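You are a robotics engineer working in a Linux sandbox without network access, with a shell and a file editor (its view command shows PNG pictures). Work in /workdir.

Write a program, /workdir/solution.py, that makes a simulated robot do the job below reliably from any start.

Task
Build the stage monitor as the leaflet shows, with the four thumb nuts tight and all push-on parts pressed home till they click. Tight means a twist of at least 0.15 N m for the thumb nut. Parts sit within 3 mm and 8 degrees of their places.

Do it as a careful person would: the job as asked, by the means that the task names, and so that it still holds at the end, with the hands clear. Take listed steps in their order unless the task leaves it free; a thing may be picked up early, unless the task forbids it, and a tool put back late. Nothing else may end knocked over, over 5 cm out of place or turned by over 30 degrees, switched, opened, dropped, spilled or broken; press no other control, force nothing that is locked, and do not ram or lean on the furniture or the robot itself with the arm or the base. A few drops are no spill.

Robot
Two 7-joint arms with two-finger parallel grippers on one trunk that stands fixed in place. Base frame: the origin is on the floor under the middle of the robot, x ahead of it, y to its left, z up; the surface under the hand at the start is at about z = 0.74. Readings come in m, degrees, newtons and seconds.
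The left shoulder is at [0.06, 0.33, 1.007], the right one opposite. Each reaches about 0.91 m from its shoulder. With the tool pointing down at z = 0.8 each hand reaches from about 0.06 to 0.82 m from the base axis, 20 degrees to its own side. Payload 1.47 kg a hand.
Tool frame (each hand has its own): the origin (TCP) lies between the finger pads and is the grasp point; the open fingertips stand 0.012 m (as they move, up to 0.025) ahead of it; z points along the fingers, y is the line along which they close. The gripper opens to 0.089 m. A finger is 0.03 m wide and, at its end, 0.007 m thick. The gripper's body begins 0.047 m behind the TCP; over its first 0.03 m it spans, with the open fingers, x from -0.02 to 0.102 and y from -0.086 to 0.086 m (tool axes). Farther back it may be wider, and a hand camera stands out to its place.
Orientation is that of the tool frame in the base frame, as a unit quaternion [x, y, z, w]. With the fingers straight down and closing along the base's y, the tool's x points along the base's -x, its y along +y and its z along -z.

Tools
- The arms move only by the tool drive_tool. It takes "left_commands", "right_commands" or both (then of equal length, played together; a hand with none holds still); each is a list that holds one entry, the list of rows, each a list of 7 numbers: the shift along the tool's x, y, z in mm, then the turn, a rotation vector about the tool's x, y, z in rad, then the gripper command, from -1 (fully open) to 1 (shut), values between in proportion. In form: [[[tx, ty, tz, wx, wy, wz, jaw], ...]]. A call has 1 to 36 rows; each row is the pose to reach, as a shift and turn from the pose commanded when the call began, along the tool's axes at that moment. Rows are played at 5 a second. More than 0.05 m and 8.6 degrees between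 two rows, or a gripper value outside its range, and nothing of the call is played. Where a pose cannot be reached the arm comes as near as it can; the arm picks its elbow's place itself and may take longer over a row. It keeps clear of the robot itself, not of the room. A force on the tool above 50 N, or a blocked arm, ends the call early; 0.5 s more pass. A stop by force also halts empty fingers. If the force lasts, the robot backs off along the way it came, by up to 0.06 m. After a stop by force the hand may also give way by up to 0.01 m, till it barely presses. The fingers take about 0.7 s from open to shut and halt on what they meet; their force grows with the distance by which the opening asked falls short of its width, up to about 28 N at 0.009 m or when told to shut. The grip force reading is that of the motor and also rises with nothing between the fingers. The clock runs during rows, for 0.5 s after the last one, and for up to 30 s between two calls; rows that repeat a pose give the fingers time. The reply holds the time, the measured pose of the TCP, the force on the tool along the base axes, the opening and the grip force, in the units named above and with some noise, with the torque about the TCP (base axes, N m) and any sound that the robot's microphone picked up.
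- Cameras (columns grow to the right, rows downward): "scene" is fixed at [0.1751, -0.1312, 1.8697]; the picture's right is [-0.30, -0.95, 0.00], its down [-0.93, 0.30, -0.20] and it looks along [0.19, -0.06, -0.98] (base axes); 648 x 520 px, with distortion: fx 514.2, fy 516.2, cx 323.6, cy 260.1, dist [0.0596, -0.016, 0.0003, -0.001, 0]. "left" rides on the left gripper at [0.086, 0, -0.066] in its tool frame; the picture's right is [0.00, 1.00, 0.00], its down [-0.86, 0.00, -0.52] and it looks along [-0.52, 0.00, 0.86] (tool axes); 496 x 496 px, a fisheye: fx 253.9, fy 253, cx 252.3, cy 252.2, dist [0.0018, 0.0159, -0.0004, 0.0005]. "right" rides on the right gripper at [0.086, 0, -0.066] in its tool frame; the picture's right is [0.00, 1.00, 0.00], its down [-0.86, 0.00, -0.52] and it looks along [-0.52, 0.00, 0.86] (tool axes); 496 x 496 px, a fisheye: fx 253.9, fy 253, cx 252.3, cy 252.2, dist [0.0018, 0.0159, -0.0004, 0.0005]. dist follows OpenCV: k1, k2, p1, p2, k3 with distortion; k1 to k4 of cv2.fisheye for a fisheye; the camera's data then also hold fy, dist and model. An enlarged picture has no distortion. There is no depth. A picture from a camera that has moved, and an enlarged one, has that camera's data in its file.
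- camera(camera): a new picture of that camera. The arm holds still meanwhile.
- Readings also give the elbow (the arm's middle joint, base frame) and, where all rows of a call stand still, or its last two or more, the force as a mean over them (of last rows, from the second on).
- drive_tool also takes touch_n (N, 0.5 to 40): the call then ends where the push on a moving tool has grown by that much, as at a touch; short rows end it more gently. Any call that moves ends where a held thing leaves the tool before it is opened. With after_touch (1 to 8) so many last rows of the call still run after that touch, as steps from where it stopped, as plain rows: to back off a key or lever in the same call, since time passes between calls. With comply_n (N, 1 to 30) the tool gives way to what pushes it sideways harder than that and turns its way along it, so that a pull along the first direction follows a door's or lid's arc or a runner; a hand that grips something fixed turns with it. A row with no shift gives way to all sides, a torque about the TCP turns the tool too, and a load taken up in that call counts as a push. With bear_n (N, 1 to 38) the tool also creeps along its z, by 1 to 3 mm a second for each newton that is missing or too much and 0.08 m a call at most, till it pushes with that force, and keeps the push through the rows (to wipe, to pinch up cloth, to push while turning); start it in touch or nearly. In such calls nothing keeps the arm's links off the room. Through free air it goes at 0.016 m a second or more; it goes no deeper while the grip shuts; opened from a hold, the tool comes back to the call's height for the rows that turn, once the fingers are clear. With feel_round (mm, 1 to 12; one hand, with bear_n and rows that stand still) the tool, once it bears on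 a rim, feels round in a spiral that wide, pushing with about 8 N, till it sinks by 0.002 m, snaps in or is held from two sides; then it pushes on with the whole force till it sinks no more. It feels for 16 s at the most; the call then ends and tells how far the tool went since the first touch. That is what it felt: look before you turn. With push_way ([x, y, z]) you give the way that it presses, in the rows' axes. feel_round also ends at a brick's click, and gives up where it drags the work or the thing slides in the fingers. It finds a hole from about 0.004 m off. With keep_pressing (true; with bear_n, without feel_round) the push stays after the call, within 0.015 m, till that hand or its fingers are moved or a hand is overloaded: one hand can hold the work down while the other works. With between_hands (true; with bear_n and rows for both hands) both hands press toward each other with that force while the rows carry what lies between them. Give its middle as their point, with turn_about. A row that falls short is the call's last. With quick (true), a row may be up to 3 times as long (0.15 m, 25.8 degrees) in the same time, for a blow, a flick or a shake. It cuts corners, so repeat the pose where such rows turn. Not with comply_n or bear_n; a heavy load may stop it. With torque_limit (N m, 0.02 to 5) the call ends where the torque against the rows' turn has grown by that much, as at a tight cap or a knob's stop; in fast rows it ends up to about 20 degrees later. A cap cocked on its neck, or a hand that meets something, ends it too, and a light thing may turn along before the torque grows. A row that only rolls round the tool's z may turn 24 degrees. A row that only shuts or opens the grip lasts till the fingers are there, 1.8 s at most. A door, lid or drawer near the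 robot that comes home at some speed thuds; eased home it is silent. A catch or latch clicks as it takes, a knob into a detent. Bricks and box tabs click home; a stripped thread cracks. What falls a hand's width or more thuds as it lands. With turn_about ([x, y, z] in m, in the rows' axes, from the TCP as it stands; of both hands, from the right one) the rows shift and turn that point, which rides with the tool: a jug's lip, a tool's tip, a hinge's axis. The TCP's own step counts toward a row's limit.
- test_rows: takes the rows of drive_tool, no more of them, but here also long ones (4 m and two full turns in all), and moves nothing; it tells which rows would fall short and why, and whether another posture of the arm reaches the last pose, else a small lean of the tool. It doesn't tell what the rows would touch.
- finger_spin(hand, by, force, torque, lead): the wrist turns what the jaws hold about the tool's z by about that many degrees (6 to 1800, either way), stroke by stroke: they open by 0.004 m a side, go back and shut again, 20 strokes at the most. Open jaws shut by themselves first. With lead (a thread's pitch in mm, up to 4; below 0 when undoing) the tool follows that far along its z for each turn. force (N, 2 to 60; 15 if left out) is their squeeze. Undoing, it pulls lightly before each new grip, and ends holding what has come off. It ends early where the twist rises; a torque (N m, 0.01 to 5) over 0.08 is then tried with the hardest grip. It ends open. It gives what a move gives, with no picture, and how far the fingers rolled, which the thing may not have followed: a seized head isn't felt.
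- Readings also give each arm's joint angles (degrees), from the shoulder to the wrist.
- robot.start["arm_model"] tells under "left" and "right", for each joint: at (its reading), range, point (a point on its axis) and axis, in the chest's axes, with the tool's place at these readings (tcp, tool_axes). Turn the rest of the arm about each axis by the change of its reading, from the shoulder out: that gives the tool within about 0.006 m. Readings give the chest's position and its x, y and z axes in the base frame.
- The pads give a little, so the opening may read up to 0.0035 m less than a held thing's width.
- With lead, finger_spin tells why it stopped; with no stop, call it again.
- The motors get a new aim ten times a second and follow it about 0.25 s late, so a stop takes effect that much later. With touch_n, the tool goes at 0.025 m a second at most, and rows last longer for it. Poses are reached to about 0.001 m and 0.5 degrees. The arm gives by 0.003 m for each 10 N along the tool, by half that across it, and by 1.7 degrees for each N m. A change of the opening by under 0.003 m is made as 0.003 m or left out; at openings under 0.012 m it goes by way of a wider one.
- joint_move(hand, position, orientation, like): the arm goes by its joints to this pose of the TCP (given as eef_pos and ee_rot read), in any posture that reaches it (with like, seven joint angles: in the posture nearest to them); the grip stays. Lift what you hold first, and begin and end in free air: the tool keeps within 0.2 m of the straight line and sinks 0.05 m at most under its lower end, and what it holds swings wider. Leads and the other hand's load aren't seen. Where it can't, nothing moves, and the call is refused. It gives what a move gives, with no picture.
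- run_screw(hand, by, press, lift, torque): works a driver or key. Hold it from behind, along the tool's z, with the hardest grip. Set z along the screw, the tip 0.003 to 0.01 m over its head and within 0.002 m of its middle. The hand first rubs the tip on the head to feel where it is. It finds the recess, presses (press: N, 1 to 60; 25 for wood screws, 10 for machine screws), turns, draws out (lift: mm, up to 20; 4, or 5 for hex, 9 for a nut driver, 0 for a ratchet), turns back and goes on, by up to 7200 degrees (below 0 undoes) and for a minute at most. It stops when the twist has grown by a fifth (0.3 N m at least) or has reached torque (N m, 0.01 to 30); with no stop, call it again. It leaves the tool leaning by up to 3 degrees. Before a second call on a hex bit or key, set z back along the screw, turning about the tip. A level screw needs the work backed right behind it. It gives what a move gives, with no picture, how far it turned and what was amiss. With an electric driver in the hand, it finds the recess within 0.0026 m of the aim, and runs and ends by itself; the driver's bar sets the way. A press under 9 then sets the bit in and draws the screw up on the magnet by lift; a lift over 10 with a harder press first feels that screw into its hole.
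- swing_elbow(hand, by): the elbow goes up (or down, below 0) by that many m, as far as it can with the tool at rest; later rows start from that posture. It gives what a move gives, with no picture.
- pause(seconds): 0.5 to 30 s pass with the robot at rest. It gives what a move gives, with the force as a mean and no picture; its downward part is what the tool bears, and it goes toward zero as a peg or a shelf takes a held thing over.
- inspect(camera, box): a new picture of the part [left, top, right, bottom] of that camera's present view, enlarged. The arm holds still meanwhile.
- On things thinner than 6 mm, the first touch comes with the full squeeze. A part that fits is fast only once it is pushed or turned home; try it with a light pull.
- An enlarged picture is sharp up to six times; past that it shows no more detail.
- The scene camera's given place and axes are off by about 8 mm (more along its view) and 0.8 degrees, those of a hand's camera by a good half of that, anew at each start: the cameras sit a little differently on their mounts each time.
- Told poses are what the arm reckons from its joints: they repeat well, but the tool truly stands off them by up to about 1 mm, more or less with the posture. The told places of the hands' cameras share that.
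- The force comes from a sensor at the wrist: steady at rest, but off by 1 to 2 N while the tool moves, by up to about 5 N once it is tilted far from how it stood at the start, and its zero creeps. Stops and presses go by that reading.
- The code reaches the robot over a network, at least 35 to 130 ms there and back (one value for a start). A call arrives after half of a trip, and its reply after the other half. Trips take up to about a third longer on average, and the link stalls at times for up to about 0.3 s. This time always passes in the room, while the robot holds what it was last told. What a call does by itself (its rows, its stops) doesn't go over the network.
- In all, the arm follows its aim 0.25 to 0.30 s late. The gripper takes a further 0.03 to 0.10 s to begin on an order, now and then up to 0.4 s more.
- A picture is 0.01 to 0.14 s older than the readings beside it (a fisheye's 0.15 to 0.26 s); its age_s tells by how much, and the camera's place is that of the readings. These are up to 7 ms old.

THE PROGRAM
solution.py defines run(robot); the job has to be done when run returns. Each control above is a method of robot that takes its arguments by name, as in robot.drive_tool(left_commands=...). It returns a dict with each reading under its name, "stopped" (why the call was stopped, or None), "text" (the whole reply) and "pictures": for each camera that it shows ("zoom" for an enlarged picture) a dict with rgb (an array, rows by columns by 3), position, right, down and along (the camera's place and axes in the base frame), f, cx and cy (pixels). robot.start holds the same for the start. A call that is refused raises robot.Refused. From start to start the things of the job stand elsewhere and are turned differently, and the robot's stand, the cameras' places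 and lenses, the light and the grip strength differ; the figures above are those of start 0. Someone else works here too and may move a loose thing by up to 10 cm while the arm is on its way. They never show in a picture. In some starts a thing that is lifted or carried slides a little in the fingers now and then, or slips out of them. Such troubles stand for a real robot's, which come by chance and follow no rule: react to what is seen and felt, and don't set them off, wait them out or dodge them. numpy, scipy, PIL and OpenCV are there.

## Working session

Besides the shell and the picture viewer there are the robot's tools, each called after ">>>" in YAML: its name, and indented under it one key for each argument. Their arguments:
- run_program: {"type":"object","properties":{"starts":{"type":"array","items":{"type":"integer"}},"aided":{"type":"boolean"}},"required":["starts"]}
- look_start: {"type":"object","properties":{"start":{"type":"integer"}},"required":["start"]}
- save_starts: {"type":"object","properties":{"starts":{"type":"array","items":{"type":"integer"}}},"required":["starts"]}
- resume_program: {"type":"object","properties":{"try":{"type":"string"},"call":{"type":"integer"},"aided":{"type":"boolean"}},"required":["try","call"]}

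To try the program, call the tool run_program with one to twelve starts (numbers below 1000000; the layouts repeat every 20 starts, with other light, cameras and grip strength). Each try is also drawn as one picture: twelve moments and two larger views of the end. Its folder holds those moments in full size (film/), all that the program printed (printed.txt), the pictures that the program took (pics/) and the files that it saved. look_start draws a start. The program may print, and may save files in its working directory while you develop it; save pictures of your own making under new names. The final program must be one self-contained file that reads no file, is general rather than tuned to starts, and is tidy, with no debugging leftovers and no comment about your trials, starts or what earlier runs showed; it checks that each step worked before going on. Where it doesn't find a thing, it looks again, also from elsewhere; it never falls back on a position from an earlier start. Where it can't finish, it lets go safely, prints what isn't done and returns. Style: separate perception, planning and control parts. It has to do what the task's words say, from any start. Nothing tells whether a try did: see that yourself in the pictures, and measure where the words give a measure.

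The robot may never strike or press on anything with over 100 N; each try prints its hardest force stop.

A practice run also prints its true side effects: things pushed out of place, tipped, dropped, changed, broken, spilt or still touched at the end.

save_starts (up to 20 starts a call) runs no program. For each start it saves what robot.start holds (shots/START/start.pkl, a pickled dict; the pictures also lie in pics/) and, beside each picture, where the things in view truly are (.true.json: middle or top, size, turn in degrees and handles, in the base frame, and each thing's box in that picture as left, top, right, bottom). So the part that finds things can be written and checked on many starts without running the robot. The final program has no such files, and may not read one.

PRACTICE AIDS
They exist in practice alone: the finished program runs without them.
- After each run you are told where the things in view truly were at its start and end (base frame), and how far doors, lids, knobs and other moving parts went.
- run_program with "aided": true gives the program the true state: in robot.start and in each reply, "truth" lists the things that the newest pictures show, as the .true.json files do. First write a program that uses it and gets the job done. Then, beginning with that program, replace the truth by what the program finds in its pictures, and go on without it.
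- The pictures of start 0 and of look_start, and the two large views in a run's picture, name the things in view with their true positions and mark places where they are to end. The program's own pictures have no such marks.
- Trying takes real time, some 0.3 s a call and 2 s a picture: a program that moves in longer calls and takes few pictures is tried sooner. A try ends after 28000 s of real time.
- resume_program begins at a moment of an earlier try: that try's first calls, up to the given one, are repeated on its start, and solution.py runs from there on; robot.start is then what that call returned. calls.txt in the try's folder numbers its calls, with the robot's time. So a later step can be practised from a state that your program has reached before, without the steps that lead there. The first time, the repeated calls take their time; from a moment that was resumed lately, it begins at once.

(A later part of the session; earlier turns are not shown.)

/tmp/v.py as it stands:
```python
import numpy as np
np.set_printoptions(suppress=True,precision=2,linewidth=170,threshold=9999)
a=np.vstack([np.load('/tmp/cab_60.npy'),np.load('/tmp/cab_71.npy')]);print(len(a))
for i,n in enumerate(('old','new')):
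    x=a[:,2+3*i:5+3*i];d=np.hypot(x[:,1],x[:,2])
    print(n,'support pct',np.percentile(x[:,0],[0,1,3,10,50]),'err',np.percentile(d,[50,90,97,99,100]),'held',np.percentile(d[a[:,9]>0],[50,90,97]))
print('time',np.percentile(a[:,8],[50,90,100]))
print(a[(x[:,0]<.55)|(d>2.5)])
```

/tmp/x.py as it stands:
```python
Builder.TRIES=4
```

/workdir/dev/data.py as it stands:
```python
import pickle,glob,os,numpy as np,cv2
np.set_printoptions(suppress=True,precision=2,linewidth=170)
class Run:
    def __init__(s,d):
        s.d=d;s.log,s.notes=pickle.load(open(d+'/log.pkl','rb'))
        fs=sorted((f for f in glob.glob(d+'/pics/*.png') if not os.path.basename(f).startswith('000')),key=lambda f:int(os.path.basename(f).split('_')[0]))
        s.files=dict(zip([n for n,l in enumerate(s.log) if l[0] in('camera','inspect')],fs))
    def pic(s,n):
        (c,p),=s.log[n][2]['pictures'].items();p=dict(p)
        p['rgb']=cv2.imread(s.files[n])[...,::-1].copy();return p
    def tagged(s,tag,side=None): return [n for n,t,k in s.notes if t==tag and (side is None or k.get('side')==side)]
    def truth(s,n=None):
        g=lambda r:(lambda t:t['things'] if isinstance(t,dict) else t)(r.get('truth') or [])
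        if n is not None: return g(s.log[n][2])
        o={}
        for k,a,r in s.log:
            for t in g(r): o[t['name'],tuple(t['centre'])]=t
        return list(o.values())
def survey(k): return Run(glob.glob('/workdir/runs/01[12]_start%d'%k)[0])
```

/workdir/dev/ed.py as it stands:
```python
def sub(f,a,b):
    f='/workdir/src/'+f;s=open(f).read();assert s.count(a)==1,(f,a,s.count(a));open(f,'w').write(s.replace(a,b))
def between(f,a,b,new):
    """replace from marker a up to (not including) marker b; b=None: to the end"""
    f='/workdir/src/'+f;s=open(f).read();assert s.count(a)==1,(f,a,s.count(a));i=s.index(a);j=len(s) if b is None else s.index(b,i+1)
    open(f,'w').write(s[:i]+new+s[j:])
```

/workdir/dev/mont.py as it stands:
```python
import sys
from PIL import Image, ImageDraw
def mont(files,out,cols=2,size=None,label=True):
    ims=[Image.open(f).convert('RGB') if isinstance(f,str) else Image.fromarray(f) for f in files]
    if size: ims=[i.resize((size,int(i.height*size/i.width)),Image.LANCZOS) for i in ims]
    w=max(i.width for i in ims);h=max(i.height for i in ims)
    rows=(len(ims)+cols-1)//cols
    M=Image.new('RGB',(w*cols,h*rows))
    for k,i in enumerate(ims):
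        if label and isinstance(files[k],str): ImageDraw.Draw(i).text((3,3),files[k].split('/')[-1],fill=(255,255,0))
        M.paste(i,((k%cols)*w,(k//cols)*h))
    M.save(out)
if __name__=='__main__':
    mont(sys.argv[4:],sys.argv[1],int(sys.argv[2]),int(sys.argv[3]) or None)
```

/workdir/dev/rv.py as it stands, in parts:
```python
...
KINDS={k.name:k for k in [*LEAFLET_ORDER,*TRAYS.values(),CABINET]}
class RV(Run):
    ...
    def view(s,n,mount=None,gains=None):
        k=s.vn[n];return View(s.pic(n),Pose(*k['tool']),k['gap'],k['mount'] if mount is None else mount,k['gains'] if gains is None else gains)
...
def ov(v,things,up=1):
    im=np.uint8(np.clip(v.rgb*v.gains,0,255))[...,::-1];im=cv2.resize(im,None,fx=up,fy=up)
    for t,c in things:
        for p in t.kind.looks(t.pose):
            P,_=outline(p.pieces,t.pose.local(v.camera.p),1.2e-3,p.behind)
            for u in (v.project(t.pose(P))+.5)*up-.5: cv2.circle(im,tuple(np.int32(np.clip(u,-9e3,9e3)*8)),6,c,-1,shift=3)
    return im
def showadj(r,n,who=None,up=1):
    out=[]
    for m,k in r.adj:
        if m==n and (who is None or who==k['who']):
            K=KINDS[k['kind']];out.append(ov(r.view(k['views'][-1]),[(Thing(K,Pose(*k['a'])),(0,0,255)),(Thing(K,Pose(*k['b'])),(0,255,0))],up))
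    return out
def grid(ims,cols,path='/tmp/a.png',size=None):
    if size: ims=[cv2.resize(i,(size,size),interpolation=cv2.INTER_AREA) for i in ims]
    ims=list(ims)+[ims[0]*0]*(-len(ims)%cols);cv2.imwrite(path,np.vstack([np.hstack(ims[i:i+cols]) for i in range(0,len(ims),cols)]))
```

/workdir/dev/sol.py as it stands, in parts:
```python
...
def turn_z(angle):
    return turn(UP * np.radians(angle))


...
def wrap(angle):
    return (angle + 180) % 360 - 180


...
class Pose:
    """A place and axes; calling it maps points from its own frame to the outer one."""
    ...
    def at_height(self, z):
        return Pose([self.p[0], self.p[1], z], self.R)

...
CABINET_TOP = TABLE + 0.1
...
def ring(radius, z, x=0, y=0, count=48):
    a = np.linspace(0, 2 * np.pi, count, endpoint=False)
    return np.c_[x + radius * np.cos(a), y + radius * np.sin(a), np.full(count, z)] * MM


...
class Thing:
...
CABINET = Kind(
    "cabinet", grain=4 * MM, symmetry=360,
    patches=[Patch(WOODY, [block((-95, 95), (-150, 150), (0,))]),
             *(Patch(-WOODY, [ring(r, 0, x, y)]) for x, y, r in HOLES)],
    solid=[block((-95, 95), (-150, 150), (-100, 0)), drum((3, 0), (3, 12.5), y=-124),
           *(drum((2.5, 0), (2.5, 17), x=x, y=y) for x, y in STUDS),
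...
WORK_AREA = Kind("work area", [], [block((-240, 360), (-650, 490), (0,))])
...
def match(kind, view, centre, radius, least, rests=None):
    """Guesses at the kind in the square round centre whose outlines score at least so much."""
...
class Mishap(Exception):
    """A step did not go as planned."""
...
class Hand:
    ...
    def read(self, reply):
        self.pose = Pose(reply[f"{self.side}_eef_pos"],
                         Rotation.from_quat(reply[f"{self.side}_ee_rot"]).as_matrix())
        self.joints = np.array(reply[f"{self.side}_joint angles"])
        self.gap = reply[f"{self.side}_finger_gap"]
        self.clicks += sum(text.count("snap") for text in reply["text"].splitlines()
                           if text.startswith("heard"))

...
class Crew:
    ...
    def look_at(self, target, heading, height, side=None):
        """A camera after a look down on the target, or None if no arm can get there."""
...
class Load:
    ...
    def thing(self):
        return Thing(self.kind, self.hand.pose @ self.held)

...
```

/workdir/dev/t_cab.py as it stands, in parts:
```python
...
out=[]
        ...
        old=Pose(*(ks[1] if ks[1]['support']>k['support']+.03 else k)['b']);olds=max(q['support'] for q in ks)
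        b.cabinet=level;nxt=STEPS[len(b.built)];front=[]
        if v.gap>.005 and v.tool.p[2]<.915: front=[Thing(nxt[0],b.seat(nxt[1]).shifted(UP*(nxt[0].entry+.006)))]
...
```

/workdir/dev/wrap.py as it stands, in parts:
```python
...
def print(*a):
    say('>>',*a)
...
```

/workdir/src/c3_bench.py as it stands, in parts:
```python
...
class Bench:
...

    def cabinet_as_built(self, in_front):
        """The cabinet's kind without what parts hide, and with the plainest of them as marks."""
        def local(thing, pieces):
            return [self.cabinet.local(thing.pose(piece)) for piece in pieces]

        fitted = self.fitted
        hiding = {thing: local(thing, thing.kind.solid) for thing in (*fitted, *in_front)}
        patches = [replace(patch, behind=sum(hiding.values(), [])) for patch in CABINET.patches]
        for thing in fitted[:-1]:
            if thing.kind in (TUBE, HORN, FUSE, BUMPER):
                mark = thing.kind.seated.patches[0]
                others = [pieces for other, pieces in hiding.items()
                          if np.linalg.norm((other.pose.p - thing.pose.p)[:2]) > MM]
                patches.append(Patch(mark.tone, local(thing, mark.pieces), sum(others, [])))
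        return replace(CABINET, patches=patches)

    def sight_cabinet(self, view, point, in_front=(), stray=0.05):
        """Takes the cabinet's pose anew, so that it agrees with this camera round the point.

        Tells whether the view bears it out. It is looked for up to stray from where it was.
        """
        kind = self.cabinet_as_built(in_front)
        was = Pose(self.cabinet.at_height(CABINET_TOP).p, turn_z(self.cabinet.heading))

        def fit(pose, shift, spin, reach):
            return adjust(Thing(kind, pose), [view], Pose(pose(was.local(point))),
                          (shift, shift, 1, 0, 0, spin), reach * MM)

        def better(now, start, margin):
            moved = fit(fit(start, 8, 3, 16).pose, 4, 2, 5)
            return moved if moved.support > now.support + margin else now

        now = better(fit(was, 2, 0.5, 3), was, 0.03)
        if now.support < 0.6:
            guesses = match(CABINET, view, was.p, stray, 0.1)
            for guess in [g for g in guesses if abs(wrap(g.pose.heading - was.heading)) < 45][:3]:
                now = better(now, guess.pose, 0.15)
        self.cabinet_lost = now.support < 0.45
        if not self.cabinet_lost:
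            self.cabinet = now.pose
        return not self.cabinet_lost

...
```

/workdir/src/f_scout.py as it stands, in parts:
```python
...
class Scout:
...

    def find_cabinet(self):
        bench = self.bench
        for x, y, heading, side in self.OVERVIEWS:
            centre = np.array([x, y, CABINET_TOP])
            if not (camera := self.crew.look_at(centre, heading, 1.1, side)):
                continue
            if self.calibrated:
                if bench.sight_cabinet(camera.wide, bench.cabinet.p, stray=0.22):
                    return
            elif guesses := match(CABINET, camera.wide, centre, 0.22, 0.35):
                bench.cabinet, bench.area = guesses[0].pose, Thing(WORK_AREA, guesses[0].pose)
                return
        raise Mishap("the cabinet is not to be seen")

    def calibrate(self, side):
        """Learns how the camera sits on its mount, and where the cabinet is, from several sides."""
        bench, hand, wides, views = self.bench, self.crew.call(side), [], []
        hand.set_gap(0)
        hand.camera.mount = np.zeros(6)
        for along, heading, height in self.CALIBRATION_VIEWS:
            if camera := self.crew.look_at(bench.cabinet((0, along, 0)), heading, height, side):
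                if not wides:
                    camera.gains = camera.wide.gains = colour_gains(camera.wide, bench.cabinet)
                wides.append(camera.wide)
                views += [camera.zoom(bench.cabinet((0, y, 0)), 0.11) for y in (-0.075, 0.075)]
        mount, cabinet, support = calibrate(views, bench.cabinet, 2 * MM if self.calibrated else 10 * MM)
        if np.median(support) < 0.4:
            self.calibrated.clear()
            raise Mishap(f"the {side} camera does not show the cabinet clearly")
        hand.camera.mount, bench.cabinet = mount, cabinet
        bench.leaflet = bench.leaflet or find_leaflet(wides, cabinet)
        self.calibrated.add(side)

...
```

```bash
cd /workdir/dev && sed -i 's/b.cabinet=level;nxt=STEPS\[len(b.built)\];front=\[\]/b.built=b.built[:17];b.cabinet=level;nxt=STEPS[len(b.built)];front=[]/' t_cab.py; (./py t_cab.py 60 62 63 64 68 69 & ./py t_cab.py 71 72 73 74 75 78; wait) 2>&1 | tail; ./py /tmp/v.py
```

```text
478
old support pct [0.23 0.46 0.56 0.71 0.89] err [ 0.73  1.77  2.79 10.93 14.58] held [0.72 1.77 2.69]
new support pct [0.29 0.38 0.42 0.49 0.7 ] err [0.78 1.66 2.33 2.78 4.19] held [0.77 1.51 2.28]
time [0.54 5.46 6.2 ]
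[[  60.    770.      0.76   -0.02   -0.11    0.47    1.8     0.05    5.71    0.  ]
 [  60.    781.      0.81    0.32   -0.05    0.49    0.13   -0.19    5.7     0.  ]
 [  60.    808.      0.97    0.61   -0.06    0.45    0.31   -0.24    5.87    0.  ]
 [  60.    818.      0.99    0.46   -0.34    0.42    0.6    -0.3     6.14    0.  ]
 [  62.    688.      0.72   -0.42    1.14    0.55   -0.47    1.1     5.19    0.  ]
 [  62.    904.      1.     -1.45    2.52    0.86   -1.58    2.26    0.59    0.  ]
 [  62.    914.      0.99   -1.38    2.3     0.85   -1.41    2.07    0.58    0.  ]
 [  62.    940.      0.7    -0.35    1.08    0.53   -1.13    1.03    5.56    0.  ]
 [  62.   1035.      0.9     0.23    3.19    0.48    0.33    0.89    5.86    1.  ]
 [  62.   1045.      0.86    0.38    1.1     0.46    0.42    1.06    5.82    0.  ]
 [  62.   1055.      0.84    0.46    0.99    0.45    0.46    1.02    5.85    0.  ]
 [  63.    674.      0.81   -0.75   -0.86    0.55   -1.29   -1.48    5.89    1.  ]
 [  63.    721.      0.67   -0.22   -0.11    0.46   -0.9     0.16    6.07    0.  ]
 [  63.    731.      0.66   -0.2    -0.18    0.49   -0.33   -0.51    6.1     0.  ]
 [  63.    757.      0.72   -0.77   -0.41    0.4    -2.04   -0.06    5.82    0.  ]
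 [  63.    769.      0.69   -0.57   -0.32    0.37   -0.77   -0.41    5.65    0.  ]
 [  63.    830.      0.9    -0.05    0.47    0.54   -0.41   -1.02    5.75    0.  ]
 [  64.    354.      0.73    0.56    1.09    0.5     0.07    1.05    4.22    0.  ]
 [  64.    376.      0.77    1.06    0.79    0.54    0.55    0.72    4.26    0.  ]
 [  64.    651.      0.77   -0.05    0.31    0.5    -0.14   -0.83    5.02    0.  ]
 [  64.    661.      0.78    0.02    0.35    0.49   -0.05   -0.84    5.07    0.  ]
 [  64.    753.      0.84    0.25    0.37    0.51   -0.45    0.24    5.31    1.  ]
 [  64.    763.      0.77    0.12    0.08    0.4     3.31    1.34    5.4     0.  ]
 [  64.    774.      0.76    0.08    0.1     0.44    0.12    0.08    5.44    0.  ]
 [  64.    801.      0.95    0.41    0.23    0.43    0.32    0.32    5.61    0.  ]
 [  64.    812.      0.95    0.69    0.39    0.42    0.41    0.23    5.68    0.  ]
 [  68.    706.      0.83    0.12   -0.09    0.49   -0.97    0.54    4.83    0.  ]
 [  68.    716.      0.82    0.04    0.2     0.42    0.12   -0.09    5.1     0.  ]
 [  68.    733.      0.87   -0.05    0.47    0.39   -0.12    0.2     5.24    1.  ]
 [  68.    743.      0.94    0.51    0.33    0.41   -0.05    0.47    5.41    0.  ]
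 [  68.    753.      0.92    0.49    0.34    0.43    0.51    0.33    5.38    0.  ]
 [  68.    779.      0.49   -1.32   -8.97    0.57   -1.69   -1.87    5.51    0.  ]
 [  68.    862.      0.68   -0.43  -14.54    0.59   -0.43   -2.5     5.51    1.  ]
 [  68.    876.      0.47   -1.11  -10.94    0.53    0.44   -1.79    5.73    0.  ]
 [  68.    880.      0.52   -0.55  -10.93    0.53   -0.7    -2.59    5.46    0.  ]
 [  69.    728.      0.78    0.44    0.85    0.54   -0.63    0.8     4.99    0.  ]
 [  69.    738.      0.8    -0.21    0.53    0.54   -0.69    0.34    4.99    0.  ]
 [  71.    593.      0.91    0.82    0.22    0.54    0.81   -0.23    5.47    0.  ]
 [  71.    774.      0.82   -0.32   -0.08    0.53   -0.98   -0.11    5.77    0.  ]
 [  71.    784.      0.83   -0.11   -0.17    0.49   -1.23    0.      5.82    0.  ]
 [  71.    801.      0.86    2.04    0.78    0.55    2.44   -0.86    5.79    1.  ]
 [  71.    811.      0.97    2.13    0.25    0.45    2.04    0.78    6.06    0.  ]
 [  71.    821.      0.97    0.95    0.44    0.45    0.62    0.78    6.08    0.  ]
 [  72.    333.      0.91   -2.51    0.8     0.6    -2.46    0.85    0.29    1.  ]
 [  72.    529.      0.7    -0.05    0.05    0.47   -0.26   -0.66    5.32    1.  ]
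 [  72.    539.      0.76   -0.25    0.53    0.45   -0.29   -0.54    5.34    0.  ]
 [  72.    550.      0.75   -0.25    0.53    0.47   -0.28   -0.09    5.19    0.  ]
 [  72.    599.      0.68    0.26   -0.62    0.47    0.68   -1.35    5.28    1.  ]
 [  72.    646.      0.87    0.58    0.64    0.52    0.6     0.72    5.37    0.  ]
 [  72.    656.      0.87    0.93    0.68    0.5     0.96    0.71    5.56    0.  ]
 [  72.    673.      0.79   -0.33   -1.2     0.54    0.67    0.18    5.53    1.  ]
 [  72.    683.      0.81   -0.44   -2.09    0.46   -0.02   -2.14    5.51    0.  ]
 [  72.    687.      0.78   -1.4    -1.56    0.48   -0.29   -2.29    5.52    0.  ]
 [  72.    692.      0.55   -0.29   -0.32    0.49    0.49    1.35    5.79    0.  ]
 [  72.    703.      0.56    0.08   -0.36    0.46    0.44    0.97    5.71    0.  ]
 [  72.    730.      0.56    1.35   -4.06    0.42    0.09   -4.06    5.95    0.  ]
 [  72.    739.      0.73   -2.19    0.09    0.49   -2.01    1.19    6.2     0.  ]
 [  72.    749.      0.75   -1.95    0.27    0.45   -1.78    1.48    6.03    0.  ]
 [  72.    766.      0.86   -2.58    1.2     0.73   -3.96    1.38    0.66    1.  ]
 [  72.    775.      0.73   -1.56    1.42    0.38   -2.58    1.2     6.08    0.  ]
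 [  72.    785.      0.89   -1.27    1.4     0.39   -1.56    1.42    5.95    0.  ]
 [  73.    523.      0.82   -0.74   -0.09    0.52   -0.39   -0.93    5.05    1.  ]
 [  73.    532.      0.98   -0.21    0.14    0.49   -0.27   -1.26    4.98    0.  ]
 [  73.    543.      0.96   -0.46    0.06    0.51   -0.6    -0.76    4.98    0.  ]
 [  73.    582.      0.8    -2.36    0.76    0.54   -2.76    0.08    4.93    0.  ]
 [  73.    586.      0.77   -3.07   -0.53    0.53   -1.42   -0.12    5.07    0.  ]
 [  73.    700.      0.75   -0.34    1.35    0.45   -0.87    0.96    5.39    0.  ]
 [  73.    710.      0.74   -0.36    1.39    0.44   -0.34    1.35    5.3     0.  ]
 [  73.    736.      0.93   -0.58    1.27    0.29   -1.34    1.14    5.48    0.  ]
 [  73.    748.      0.91   -0.47    1.34    0.3    -0.58    1.27    5.54    0.  ]
 [  74.    582.      0.8    -0.21    0.16    0.51   -0.19    0.33    4.4     0.  ]
 [  74.    593.      0.87   -0.11    0.08    0.5    -0.07   -0.05    4.51    0.  ]
 [  74.    610.      0.86   -0.42    0.21    0.47   -0.3     0.08    4.71    1.  ]
 [  74.    620.      0.61   -0.13    0.97    0.42    0.74    0.2     4.68    0.  ]
 [  74.    630.      0.6    -0.22    0.97    0.42   -0.13    0.97    4.71    0.  ]
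 [  74.    770.      0.81    1.06    0.84    0.49    0.      1.08    5.05    0.  ]
 [  74.    780.      0.81    1.09    0.96    0.48   -0.1     1.18    4.84    0.  ]
 [  74.    807.      0.96    0.21    1.27    0.43    1.04    1.71    5.29    0.  ]
 [  74.    817.      0.96   -0.33    1.19    0.43    0.21    1.27    5.37    0.  ]
 [  75.    424.      0.86    0.81   -0.17    0.54    0.6    -0.18    4.04    0.  ]
 [  75.    537.      0.67    0.01   -0.56    0.52    0.25   -0.93    4.45    0.  ]
 [  75.    548.      0.69    0.26   -0.26    0.51    0.27   -0.78    4.51    0.  ]
 [  75.    576.      0.99   -0.03   -0.57    0.51   -0.38   -0.63    4.72    0.  ]
 [  75.    586.      0.99   -1.52   -0.48    0.52   -1.36   -0.69    4.73    0.  ]
 [  75.    658.      0.61   -1.49   -2.      0.54   -0.12   -1.58    4.76    0.  ]
 [  75.    669.      0.58   -1.18   -1.86    0.55    0.24   -1.36    4.86    0.  ]
 [  75.    723.      0.81    0.82   -1.82    0.47    1.29   -1.09    4.97    1.  ]
 [  75.    734.      0.79   -0.16   -2.28    0.43    3.17   -1.12    4.95    0.  ]
 [  75.    744.      0.8    -0.15   -2.06    0.43   -0.16   -2.28    4.93    0.  ]
 [  75.    761.      0.79    0.56    0.15    0.48   -0.1     0.      4.93    1.  ]
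 [  75.    771.      0.81    0.7     0.28    0.44    0.56    0.15    5.09    0.  ]
 [  75.    781.      0.81    1.01    0.4     0.43    0.7     0.28    5.17    0.  ]
 [  75.    807.      0.96   -0.38    0.62    0.36   -0.83    0.27    5.43    0.  ]
 [  75.    818.      0.96   -0.17    0.23    0.33   -0.38    0.37    5.4     0.  ]
 [  78.    867.      0.96   -0.83    0.98    0.49   -0.61    0.31    5.45    0.  ]
 [  78.    878.      0.97   -0.54    0.62    0.51   -0.31    0.37    5.61    0.  ]]
```

```bash
cd /workdir/dev && cat > /tmp/e1.py <<'EOF'
from ed import *
between('c3_bench.py','    def cabinet_as_built(','    def sight_cabinet(','')
sub('c3_bench.py','''        kind = self.cabinet_as_built(in_front)
        was = Pose(self.cabinet.at_height(CABINET_TOP).p, turn_z(self.cabinet.heading))
''','''        was = Pose(self.cabinet.at_height(CABINET_TOP).p, turn_z(self.cabinet.heading))
        hiding = [was.local(piece) for thing in (*self.fitted, *in_front) for piece in thing.pieces]
        kind = replace(CABINET, patches=[replace(patch, behind=hiding) for patch in CABINET.patches])
''')
EOF
./py /tmp/e1.py; ./build.sh dev/probe.py /tmp/x.py; (./py t_cab.py 60 62 63 64 68 69 & ./py t_cab.py 71 72 73 74 75 78; wait) 2>&1 | tail; sed -i 's/x\[:,0\]<.55/x[:,0]<.62/' /tmp/v.py; ./py /tmp/v.py
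```

```text
478
old support pct [0.23 0.46 0.56 0.71 0.89] err [ 0.73  1.77  2.79 10.93 14.58] held [0.72 1.77 2.69]
new support pct [0.37 0.67 0.73 0.81 0.92] err [ 0.72  1.66  2.17  2.7  14.55] held [0.72 1.68 2.29]
time [0.33 0.37 4.79]
[[ 62.   904.     1.    -1.45   2.52   1.    -1.49   2.34   0.37   0.  ]
 [ 62.   914.     0.99  -1.38   2.3    1.    -1.37   2.3    0.35   0.  ]
 [ 68.   816.     0.23   0.43  -8.99   0.37  -1.32  -8.97   4.79   1.  ]
 [ 68.   862.     0.68  -0.43 -14.54   0.73  -0.45 -14.54   0.37   1.  ]
 [ 72.   333.     0.91  -2.51   0.8    0.86  -2.41   0.82   0.21   1.  ]
 [ 72.   766.     0.86  -2.58   1.2    0.82  -2.63   1.22   0.37   1.  ]
 [ 73.   582.     0.8   -2.36   0.76   0.91  -2.83   0.78   0.34   0.  ]]
```

```bash
cd /workdir/dev && cat > /tmp/e1.py <<'EOF'
from ed import *
sub('c3_bench.py','in_front=(), stray=0.05):','in_front=(), guesses=()):')
sub('c3_bench.py','Tells whether the view bears it out. It is looked for up to stray from where it was.','It is looked for near where it was and at the guesses. Tells whether the view bears it out.')
between('c3_bench.py','        if now.support < 0.6:\n            guesses = match(CABINET','        self.cabinet_lost = now','''        if now.support < 0.8:
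            for start in [*guesses, *map(was.shifted, ring(14, 0, count=6))]:
                now = better(now, start, 0.12)
''')
sub('c3_bench.py','self.cabinet_lost = now.support < 0.45','self.cabinet_lost = now.support < 0.5')
between('f_scout.py','    def find_cabinet(self):','    def calibrate(','''    def find_cabinet(self):
        bench = self.bench
        for x, y, heading, side in self.OVERVIEWS:
            centre = np.array([x, y, CABINET_TOP])
            camera = self.crew.look_at(centre, heading, 1.1, side)
            guesses = match(CABINET, camera.wide, centre, 0.22, 0.2 if bench.built else 0.35) if camera else []
            poses = [guess.pose for guess in guesses[:4]]
            if poses and not self.calibrated:
                bench.cabinet, bench.area = poses[0], Thing(WORK_AREA, poses[0])
                return
            poses = [pose for pose in poses if abs(wrap(pose.heading - bench.cabinet.heading)) < 60]
            if poses and bench.sight_cabinet(camera.wide, bench.cabinet.p, guesses=poses):
                return
        raise Mishap("the cabinet is not to be seen")

''')
EOF
./py /tmp/e1.py; ./build.sh dev/probe.py /tmp/x.py; (./py t_cab.py 60 62 63 64 68 69 & ./py t_cab.py 71 72 73 74 75 78; wait) 2>&1 | tail;  ./py /tmp/v.py; cat t_cal.py
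```

```text
478
old support pct [0.23 0.46 0.56 0.71 0.89] err [ 0.73  1.77  2.79 10.93 14.58] held [0.72 1.77 2.69]
new support pct [0.64 0.68 0.73 0.81 0.92] err [0.72 1.64 2.14 2.49 2.94] held [0.72 1.64 2.27]
time [0.36 0.48 2.67]
[[ 62.   904.     1.    -1.45   2.52   1.    -1.49   2.34   0.41   0.  ]
 [ 62.   914.     0.99  -1.38   2.3    1.    -1.37   2.3    0.38   0.  ]
 [ 72.   333.     0.91  -2.51   0.8    0.86  -2.41   0.82   0.2    1.  ]
 [ 72.   766.     0.86  -2.58   1.2    0.82  -2.63   1.22   0.4    1.  ]
 [ 73.   582.     0.8   -2.36   0.76   0.91  -2.83   0.78   0.37   0.  ]]
from data import *
from draw import *
import time
out={}
for k in range(20):
    r=survey(k);c=[kw['c'] for n,t,kw in r.notes if t=='cab'][0];o={}
    for side in('right','left'):
        V=[View(r.pic(n),.0889) for n in r.tagged('calib',side)];Z=[View(r.pic(n),.0889) for n in r.tagged('calibz',side)]
        t=time.time();m,cab,s=calibrate(V[:4],Pose([*c,.84]),.01);t=time.time()-t
        m2,cab2,s2=calibrate(Z,Pose([*c,.84]),.01)
        g=colour_gains(View(r.pic(r.tagged('calib',side)[0]),.0889,m),cab)
        print(k,side[0],m2[:3]*1e3,'d',(m-m2)[:3]*1e3,np.degrees(m-m2)[3:],'cab',cab2.p[:2]*1e3,'%.2f'%cab2.heading,(cab.p-cab2.p)[:2]*1e3,'%.2f %.2f'%(s.min(),s2.mean()),'%.1f'%t) if k%2==0 else 0
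        o[side]=(m2,cab2.p,cab2.R,g)
    out[k]=o
pickle.dump(out,open('cal.pkl','wb'))
print(np.array([(o['left'][1]-o['right'][1])[:2]*1e3 for o in out.values()]).T)
```

```bash
cd /workdir; grep -a -B32 -m1 ">> bumper: it is not to be seen" runs/019_start72/log.txt | cut -c1-170; grep -a -A14 -m1 ">> bumper: it is not to be seen" runs/019_start72/log.txt | cut -c1-170
```

```text
# ==== bumper (-79, -134, 0) call 657 t 1567
# PICK r [387 -483 753] t0 c0.7(g0.0 p0.0 u0.6) gap32 h-165/-150 t0/0 lift0.0
658 1571 r drive p [437.2, -330.8, 943.7] h0 t0 F [1, 0, 0] gap 32.0   
659 1574 r joint p [386.9, -483.4, 944.9] h-165 t0 F [1, 0, 0] gap 32.0   
660 1575 r pause p [386.9, -483.3, 944.9] h-165 t0 F [1, 0, 0] gap 32.0 {'seconds': 0.5}  
# sight bumper [662] s1.00 [-0.1 -0.5 -0.3] [0.0 -0.1 -0.3] at [386.4 -483.9 752.6] t0
663 1578 r drive p [386.2, -483.9, 827.5] h-165 t0 F [1, 0, 0] gap 32.0   
664 1581 r drive p [386.8, -484.0, 797.6] h-165 t0 F [1, 0, 0] gap 32.0 {'touch_n': 8}  
665 1582 r pause p [386.7, -484.0, 797.8] h-165 t0 F [1, 0, 0] gap 32.0 {'seconds': 0.5}  
# sight bumper [662, 667] s1.00 [0.1 -0.1 -0.2] [0.0 -0.1 0.0] at [386.5 -484.0 752.4] t0
668 1584 r drive p [386.8, -483.9, 773.0] h-165 t0 F [1, 0, 0] gap 32.0 {'touch_n': 5}  
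#    feel 5 short 0.1 side [0.3 0.1] 
669 1586 r drive p [386.7, -483.9, 772.9] h-165 t0 F [1, 0, 0] gap 19.7   
670 1589 r drive p [358.8, -340.8, 913.0] h-150 t0 F [1, -1, 0] gap 19.7   
671 1591 r drive p [359.4, -340.6, 883.1] h-150 t0 F [1, 0, 0] gap 19.7 {'touch_n': 8}  
672 1592 r pause p [359.4, -340.6, 883.3] h-150 t0 F [1, 0, 0] gap 19.7 {'seconds': 0.5}  
# sight_cabinet cabinet [673] s0.67 [-1.1 -0.0 -0.1] [0.0 0.0 0.0] at [436.5 -206.8 798.4] t0
# sight_cabinet cabinet [673] s0.79 [-1.3 -1.3 -0.0] [0.0 0.0 -0.0] at [436.4 -208.2 798.5] t0
# sight_load bumper [674] s1.00 [0.0 0.0 0.0] [0.0 -0.0 -0.0] at [359.0 -340.7 862.8] t0
675 1593 r drive p [358.2, -342.3, 879.9] h-150 t0 F [1, 0, 0] gap 19.7   
676 1595 r drive p [358.4, -341.9, 873.3] h-150 t0 F [1, 0, 0] gap 21.8 {'touch_n': 4} TOUCH 
#    feel 4 short 6.3 side [0.7 0.1] T
677 1601 r drive p [358.4, -340.6, 869.2] h-150 t0 F [1, 0, 0] gap 22.1 {'bear_n': 8, 'feel_round': 3.0, 'push_way': [-0.0028327705135796936, -0.004897332074324216, 0.999
# LETGO bumper [358 -341 849] t0 s1.00 above aim 0.8
678 1602 r drive p [358.4, -340.6, 869.1] h-150 t0 F [1, 0, 0] gap 32.0   
679 1604 r drive p [358.6, -340.7, 944.2] h-150 t0 F [1, 0, 0] gap 32.0   
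680 1606 r drive p [358.7, -340.7, 944.2] h-150 t0 F [1, 0, 0] gap 0.0   
681 1607 r joint p [357.3, -342.3, 944.4] h-150 t0 F [1, 0, 0] gap 0.0   
682 1608 r pause p [357.3, -342.4, 944.5] h-150 t0 F [1, 0, 0] gap 0.0 {'seconds': 0.5}  
# sight_cabinet cabinet [683] s0.81 [-0.1 -0.9 0.0] [0.0 0.0 0.1] at [436.1 -209.0 798.5] t0
# sight_cabinet cabinet [683] s0.81 [-0.1 -1.0 0.0] [0.0 0.0 0.1] at [436.1 -209.1 798.5] t0
# seated bumper 684 False s0.40 [-0.2 0.1 4.9] t0.0
# >> bumper: it is not to be seen in its seat
# >> bumper: it is not to be seen in its seat
685 1615 r joint p [377.2, -342.7, 990.1] h180 t0 F [1, 0, 0] gap 0.0   
686 1616 r pause p [377.2, -342.8, 990.0] h180 t0 F [1, 0, 0] gap 0.0 {'seconds': 0.5}  
# sight_cabinet cabinet [687] s0.74 [-0.5 0.4 0.2] [0.0 0.0 0.1] at [435.5 -208.6 798.7] t0
# sight_cabinet cabinet [687] s0.78 [-1.0 0.5 0.2] [0.0 0.0 -0.1] at [435.5 -208.7 798.7] t0
# seated bumper 688 True s0.70 [0.1 0.5 5.1] t0.0
# ==== bumper (-79, -134, 0) call 688 t 1616
689 1617 r drive p [377.2, -342.8, 990.0] h180 t0 F [1, 0, 0] gap 0.0   
690 1621 r joint p [355.9, -342.3, 944.0] h-30 t0 F [1, 0, 0] gap 0.0   
691 1622 r pause p [355.9, -342.2, 944.2] h-30 t0 F [1, 0, 0] gap 0.0 {'seconds': 0.5}  
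# sight_cabinet cabinet [692] s0.55 [1.1 0.3 0.1] [0.0 0.0 0.0] at [436.5 -208.3 798.6] t0
# sight_cabinet cabinet [692] s0.54 [1.3 0.3 -0.0] [0.0 0.0 0.1] at [436.6 -208.3 798.5] t0
# seated bumper 693 True s1.00 [0.6 0.5 2.1] t0.0
694 1625 r drive p [356.9, -341.8, 895.2] h-30 t0 F [1, 0, 0] gap 0.0   
695 1627 r drive p [357.2, -342.1, 881.9] h-30 t0 F [1, 0, 1] gap 0.0 {'touch_n': 4} TOUCH 
```

```bash
cd /workdir; grep -a "^# seated.*False" runs/019_start*/log.txt | cut -c1-120; cd dev; cat > /tmp/v.py <<'EOF'
from rv import *
import re,glob
ims=[]
for f in sorted(glob.glob('/workdir/runs/019_start*/log.txt')):
    if '68' in f: continue
    for m in re.finditer(r'# seated (.*) (\d+) False',open(f,errors='ignore').read()):
        r=RV(f[:-8]);n=int(m[2]);ks=[k for q,k in r.adj if q==n];k=max(ks,key=lambda k:k['support'])
        K=KINDS[k['kind']].seated;im=ov(r.view(n),[(Thing(K,Pose(*k['b'])),(0,255,0))]);cv2.putText(im,f[-10:-8]+' %d %.2f'%(n,k['support']),(5,20),0,.7,(255,255,255),2);ims.append(im)
grid(ims,4,size=400)
EOF
./py /tmp/v.py
```

```text
runs/019_start62/log.txt:# seated bumper 1116 False s0.21 [-0.0 -0.0 -0.0] t0.0
runs/019_start68/log.txt:# seated bumper 877 False s0.07 [0.1 -0.0 0.0] t0.0
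runs/019_start68/log.txt:# seated bumper 881 False s0.13 [-0.0 -0.0 5.0] t0.0
runs/019_start68/log.txt:# seated bumper 885 False s0.05 [0.0 0.0 5.0] t0.0
runs/019_start72/log.txt:# seated bumper 684 False s0.40 [-0.2 0.1 4.9] t0.0
runs/019_start72/log.txt:# seated bumper 731 False s0.10 [0.1 0.0 2.4] t0.0
runs/019_start73/log.txt:# seated fuse 583 False s0.54 [0.1 0.2 2.4] t0.0
```

View /tmp/a.png

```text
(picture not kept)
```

```bash
cd /workdir; for s in 68 71; do grep -a -B12 -A3 -m1 ">> guard bar: the fingertips" runs/019_start$s/log.txt | cut -c1-170; done; grep -a -B3 ">> .*no longer" runs/019_start62/log.txt | grep -a "^#" | cut -c1-150
```

```text
498 1377 l drive p [437.9, -118.4, 917.8] h-1 t0 F [-1, -1, 0] gap 0.0   
499 1380 l drive p [437.8, -118.5, 901.7] h-1 t0 F [-1, 0, 0] gap 0.0 {'touch_n': 4} TOUCH 
#    feel 4 short 7.4 side [-0.1 -0.1] T
# gauge 2.4 clicks 0
500 1384 l drive p [437.9, -119.9, 901.7] h-1 t0 F [0, 0, 1] gap 0.0 {'touch_n': 22} TOUCH 
501 1389 l drive p [438.2, -123.7, 901.5] h-1 t1 F [-1, -1, 2] gap 0.0 {'touch_n': 38} TOUCH 
502 1395 l drive p [438.2, -128.2, 898.7] h-1 t2 F [0, -1, -1] gap 0.0  stopped in row 29 (left hand): the force on the tool passed its limit at 52 N (the readings are fr
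503 1396 l drive p [439.2, -127.4, 907.5] h-1 t2 F [0, -1, 0] gap 0.0   
504 1397 l drive p [438.2, -128.5, 907.0] h-1 t2 F [0, 0, 0] gap 0.0   
505 1398 l drive p [438.2, -128.5, 907.1] h-1 t2 F [0, 0, 0] gap 0.0   
506 1400 l drive p [438.1, -128.5, 894.1] h-1 t2 F [0, 0, 0] gap 0.0 {'touch_n': 4}  
#    feel 4 short -0.2 side [-0.1 -0.3] 
# >> guard bar: the fingertips do not find it
507 1403 l drive p [438.4, -128.7, 934.1] h-1 t2 F [0, -1, 0] gap 0.0 {'touch_n': 15}  
508 1404 l drive p [438.2, -128.7, 945.3] h-1 t2 F [0, 0, 0] gap 0.0   
509 1409 l joint p [457.9, -118.6, 979.0] h-180 t0 F [0, 0, 0] gap 0.0   
# seated guard bar 526 True s0.99 [-0.3 -0.3 2.6] t0.1
527 1416 l drive p [438.4, -115.2, 917.3] h0 t0 F [0, 0, 0] gap 0.0   
528 1419 l drive p [438.7, -115.4, 900.7] h0 t0 F [0, 0, 1] gap 0.0 {'touch_n': 4} TOUCH 
#    feel 4 short 6.8 side [0.1 -0.2] T
# gauge 1.8 clicks 0
529 1423 l drive p [438.8, -118.0, 901.1] h0 t0 F [-1, 1, 3] gap 0.0 {'touch_n': 22} TOUCH 
530 1428 l drive p [439.5, -122.6, 900.8] h0 t1 F [0, -1, 3] gap 0.0 {'touch_n': 38} TOUCH 
531 1434 l drive p [440.3, -127.7, 899.0] h0 t2 F [0, 0, 1] gap 0.0  stopped in row 29 (left hand): the force on the tool passed its limit at 51 N (the readings are from 
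532 1435 l drive p [440.2, -127.1, 905.8] h0 t2 F [0, 1, 0] gap 0.0   
533 1436 l drive p [440.2, -127.1, 905.7] h0 t2 F [0, 1, 0] gap 0.0   
534 1438 l drive p [440.3, -127.2, 893.8] h0 t2 F [0, 0, 0] gap 0.0 {'touch_n': 4}  
#    feel 4 short -0.1 side [0.0 0.5] 
# >> guard bar: the fingertips do not find it
535 1441 l drive p [440.7, -127.1, 933.3] h0 t2 F [0, 0, 0] gap 0.0 {'touch_n': 15}  
536 1442 l drive p [440.3, -127.1, 944.5] h0 t2 F [0, 0, 0] gap 0.0   
537 1447 l joint p [458.5, -115.0, 978.4] h-180 t0 F [0, 0, 0] gap 0.0   
# sight tweeter [473, 478] s0.42 [-0.1 -0.0 -0.3] [0.0 0.1 0.0] at [536.8 -443.6 760.5] t0
# >> tweeter: it is no longer where it was
# sight tweeter [512, 517] s0.34 [-0.1 0.0 -0.4] [0.0 0.1 -0.4] at [536.6 -443.6 760.5] t1
# >> tweeter: it is no longer where it was
# sight fuse [704, 709] s0.29 [0.1 -0.1 -0.2] [2.5 1.0 0.1] at [645.3 -487.7 749.9] t90
# >> fuse: it is no longer where it was
# sight fuse [739, 744] s0.46 [-0.1 0.1 -0.4] [-0.0 0.2 -0.2] at [645.1 -487.4 749.2] t91
# >> fuse: it is no longer where it was
# sight fuse [774, 779] s0.35 [-0.1 0.1 -0.3] [0.2 -0.0 -0.1] at [645.3 -487.4 749.3] t91
# >> fuse: it is no longer where it was
# sight bumper [956, 961] s0.54 [0.1 -0.2 0.3] [0.0 0.0 0.1] at [321.5 -441.9 752.8] t0
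# >> bumper: it is no longer where it was
# sight bumper [990, 995] s0.49 [-0.0 0.1 -0.4] [0.1 -0.0 0.1] at [321.4 -440.8 752.2] t0
# >> bumper: it is no longer where it was
# sight bumper [1061, 1066] s0.41 [-0.1 -0.1 -0.1] [0.0 0.0 -0.0] at [486.4 -610.5 752.5] t0
# >> bumper: it is no longer where it was
```

```bash
cd /workdir/dev; cat > /tmp/v.py <<'EOF'
from rv import *
import re,glob
S=[];ims=[]
for f in sorted(glob.glob('/workdir/runs/01[89]_start*/log.txt')):
    if '018' in f and f[-10:-8] not in ('41','45','46','47','50'): continue
    L=open(f,errors='ignore').read().split('\n')
    for i,l in enumerate(L):
        m=re.match(r'# sight ([a-z ]+) \[([\d, ]+)\] s([\d.]+) (.*)',l)
        if m:
            vs=[int(x) for x in m[2].split(',')];S.append((float(m[3]),len(vs),m[1],f[-10:-8],vs[-1],'no longer' in L[i+1],f[:-8]))
for nv in (1,2):
    print(nv,len([s for s in S if s[1]==nv]),[(s[0],s[2][:5],s[3],'X' if s[5] else '') for s in sorted(S) if s[1]==nv and s[0]<.6])
for s in sorted(S):
    if s[1]==2 and s[0]<.55 and len(ims)<10:
        r=RV(s[6]);im=showadj(r,s[4])[0];cv2.putText(im,'%s %d %.2f'%(s[3],s[4],s[0]),(5,20),0,.7,(255,255,255),2);ims.append(im)
grid(ims,5,size=380)
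for f in sorted(glob.glob('/workdir/runs/019_start*/log.txt')):
    t=open(f,errors='ignore').read();o=[]
    for blk in t.split('# ==== ')[1:]:
        if blk.startswith('guard'):
            P=re.findall(r"(\w) drive p \[([-\d.]+), ([-\d.]+), ([\d.]+)\] h(-?\d+).*gap 0.0 (?:\{'touch_n': (4|22|38)\} TOUCH| stopped in row)",blk)
            if len(P)>1:
                q=[p for p in P if p[5]!='4'];o.append('%s h%s n%d d[%.0f %.0f]'%(P[0][0],P[0][4],len(q),float(q[-1][1])-float(P[0][1]),float(q[-1][2])-float(P[0][2])) if q else '-')
    print(f[-10:-8],o)
EOF
./py /tmp/v.py
```

```text
1 340 [(0.0, 'port ', '74', 'X'), (0.01, 'port ', '46', 'X'), (0.09, 'port ', '71', 'X'), (0.15, 'fuse', '72', 'X'), (0.59, 'guard', '62', '')]
2 336 [(0.0, 'bumpe', '63', 'X'), (0.0, 'horn', '47', 'X'), (0.01, 'thumb', '64', 'X'), (0.02, 'bumpe', '46', 'X'), (0.03, 'port ', '50', 'X'), (0.03, 'port ', '75', 'X'), (0.29, 'fuse', '62', 'X'), (0.34, 'tweet', '62', 'X'), (0.35, 'fuse', '62', 'X'), (0.41, 'bumpe', '62', 'X'), (0.41, 'guard', '62', ''), (0.42, 'tweet', '62', 'X'), (0.45, 'port ', '63', 'X'), (0.46, 'fuse', '62', 'X'), (0.49, 'bumpe', '62', 'X'), (0.54, 'bumpe', '62', 'X'), (0.55, 'horn', '62', ''), (0.56, 'guard', '46', ''), (0.57, 'gaske', '75', ''), (0.59, 'gaske', '41', '')]
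60 ['l h-61 n1 d[-0 -0]', 'r h-1 n1 d[-0 -0]']
62 ['l h90 n1 d[0 -1]', 'r h-0 n1 d[0 1]']
63 ['l h-165 n1 d[0 -1]', 'l h-149 n2 d[0 0]']
64 ['l h-153 n1 d[-0 -2]', 'l h-139 n1 d[0 -2]']
68 ['l h-1 n3 d[0 -10]', 'l h-46 n2 d[0 -0]', 'l h-1 n1 d[1 -0]']
69 ['r h-1 n1 d[-0 0]', 'l h59 n1 d[-0 -2]']
71 ['l h0 n3 d[2 -12]', 'l h-15 n3 d[2 -5]', 'l h0 n1 d[1 -1]']
72 ['l h-60 n1 d[0 -3]', 'l h0 n2 d[1 -3]']
73 ['r h0 n1 d[-0 0]', 'l h45 n1 d[0 -1]']
74 ['l h165 n1 d[0 -0]', 'l h-1 n1 d[0 -1]']
75 ['r h0 n2 d[-0 -1]', 'l h150 n1 d[-0 -2]']
78 ['r h0 n2 d[-0 0]', 'l h-134 n1 d[-0 -1]']
```

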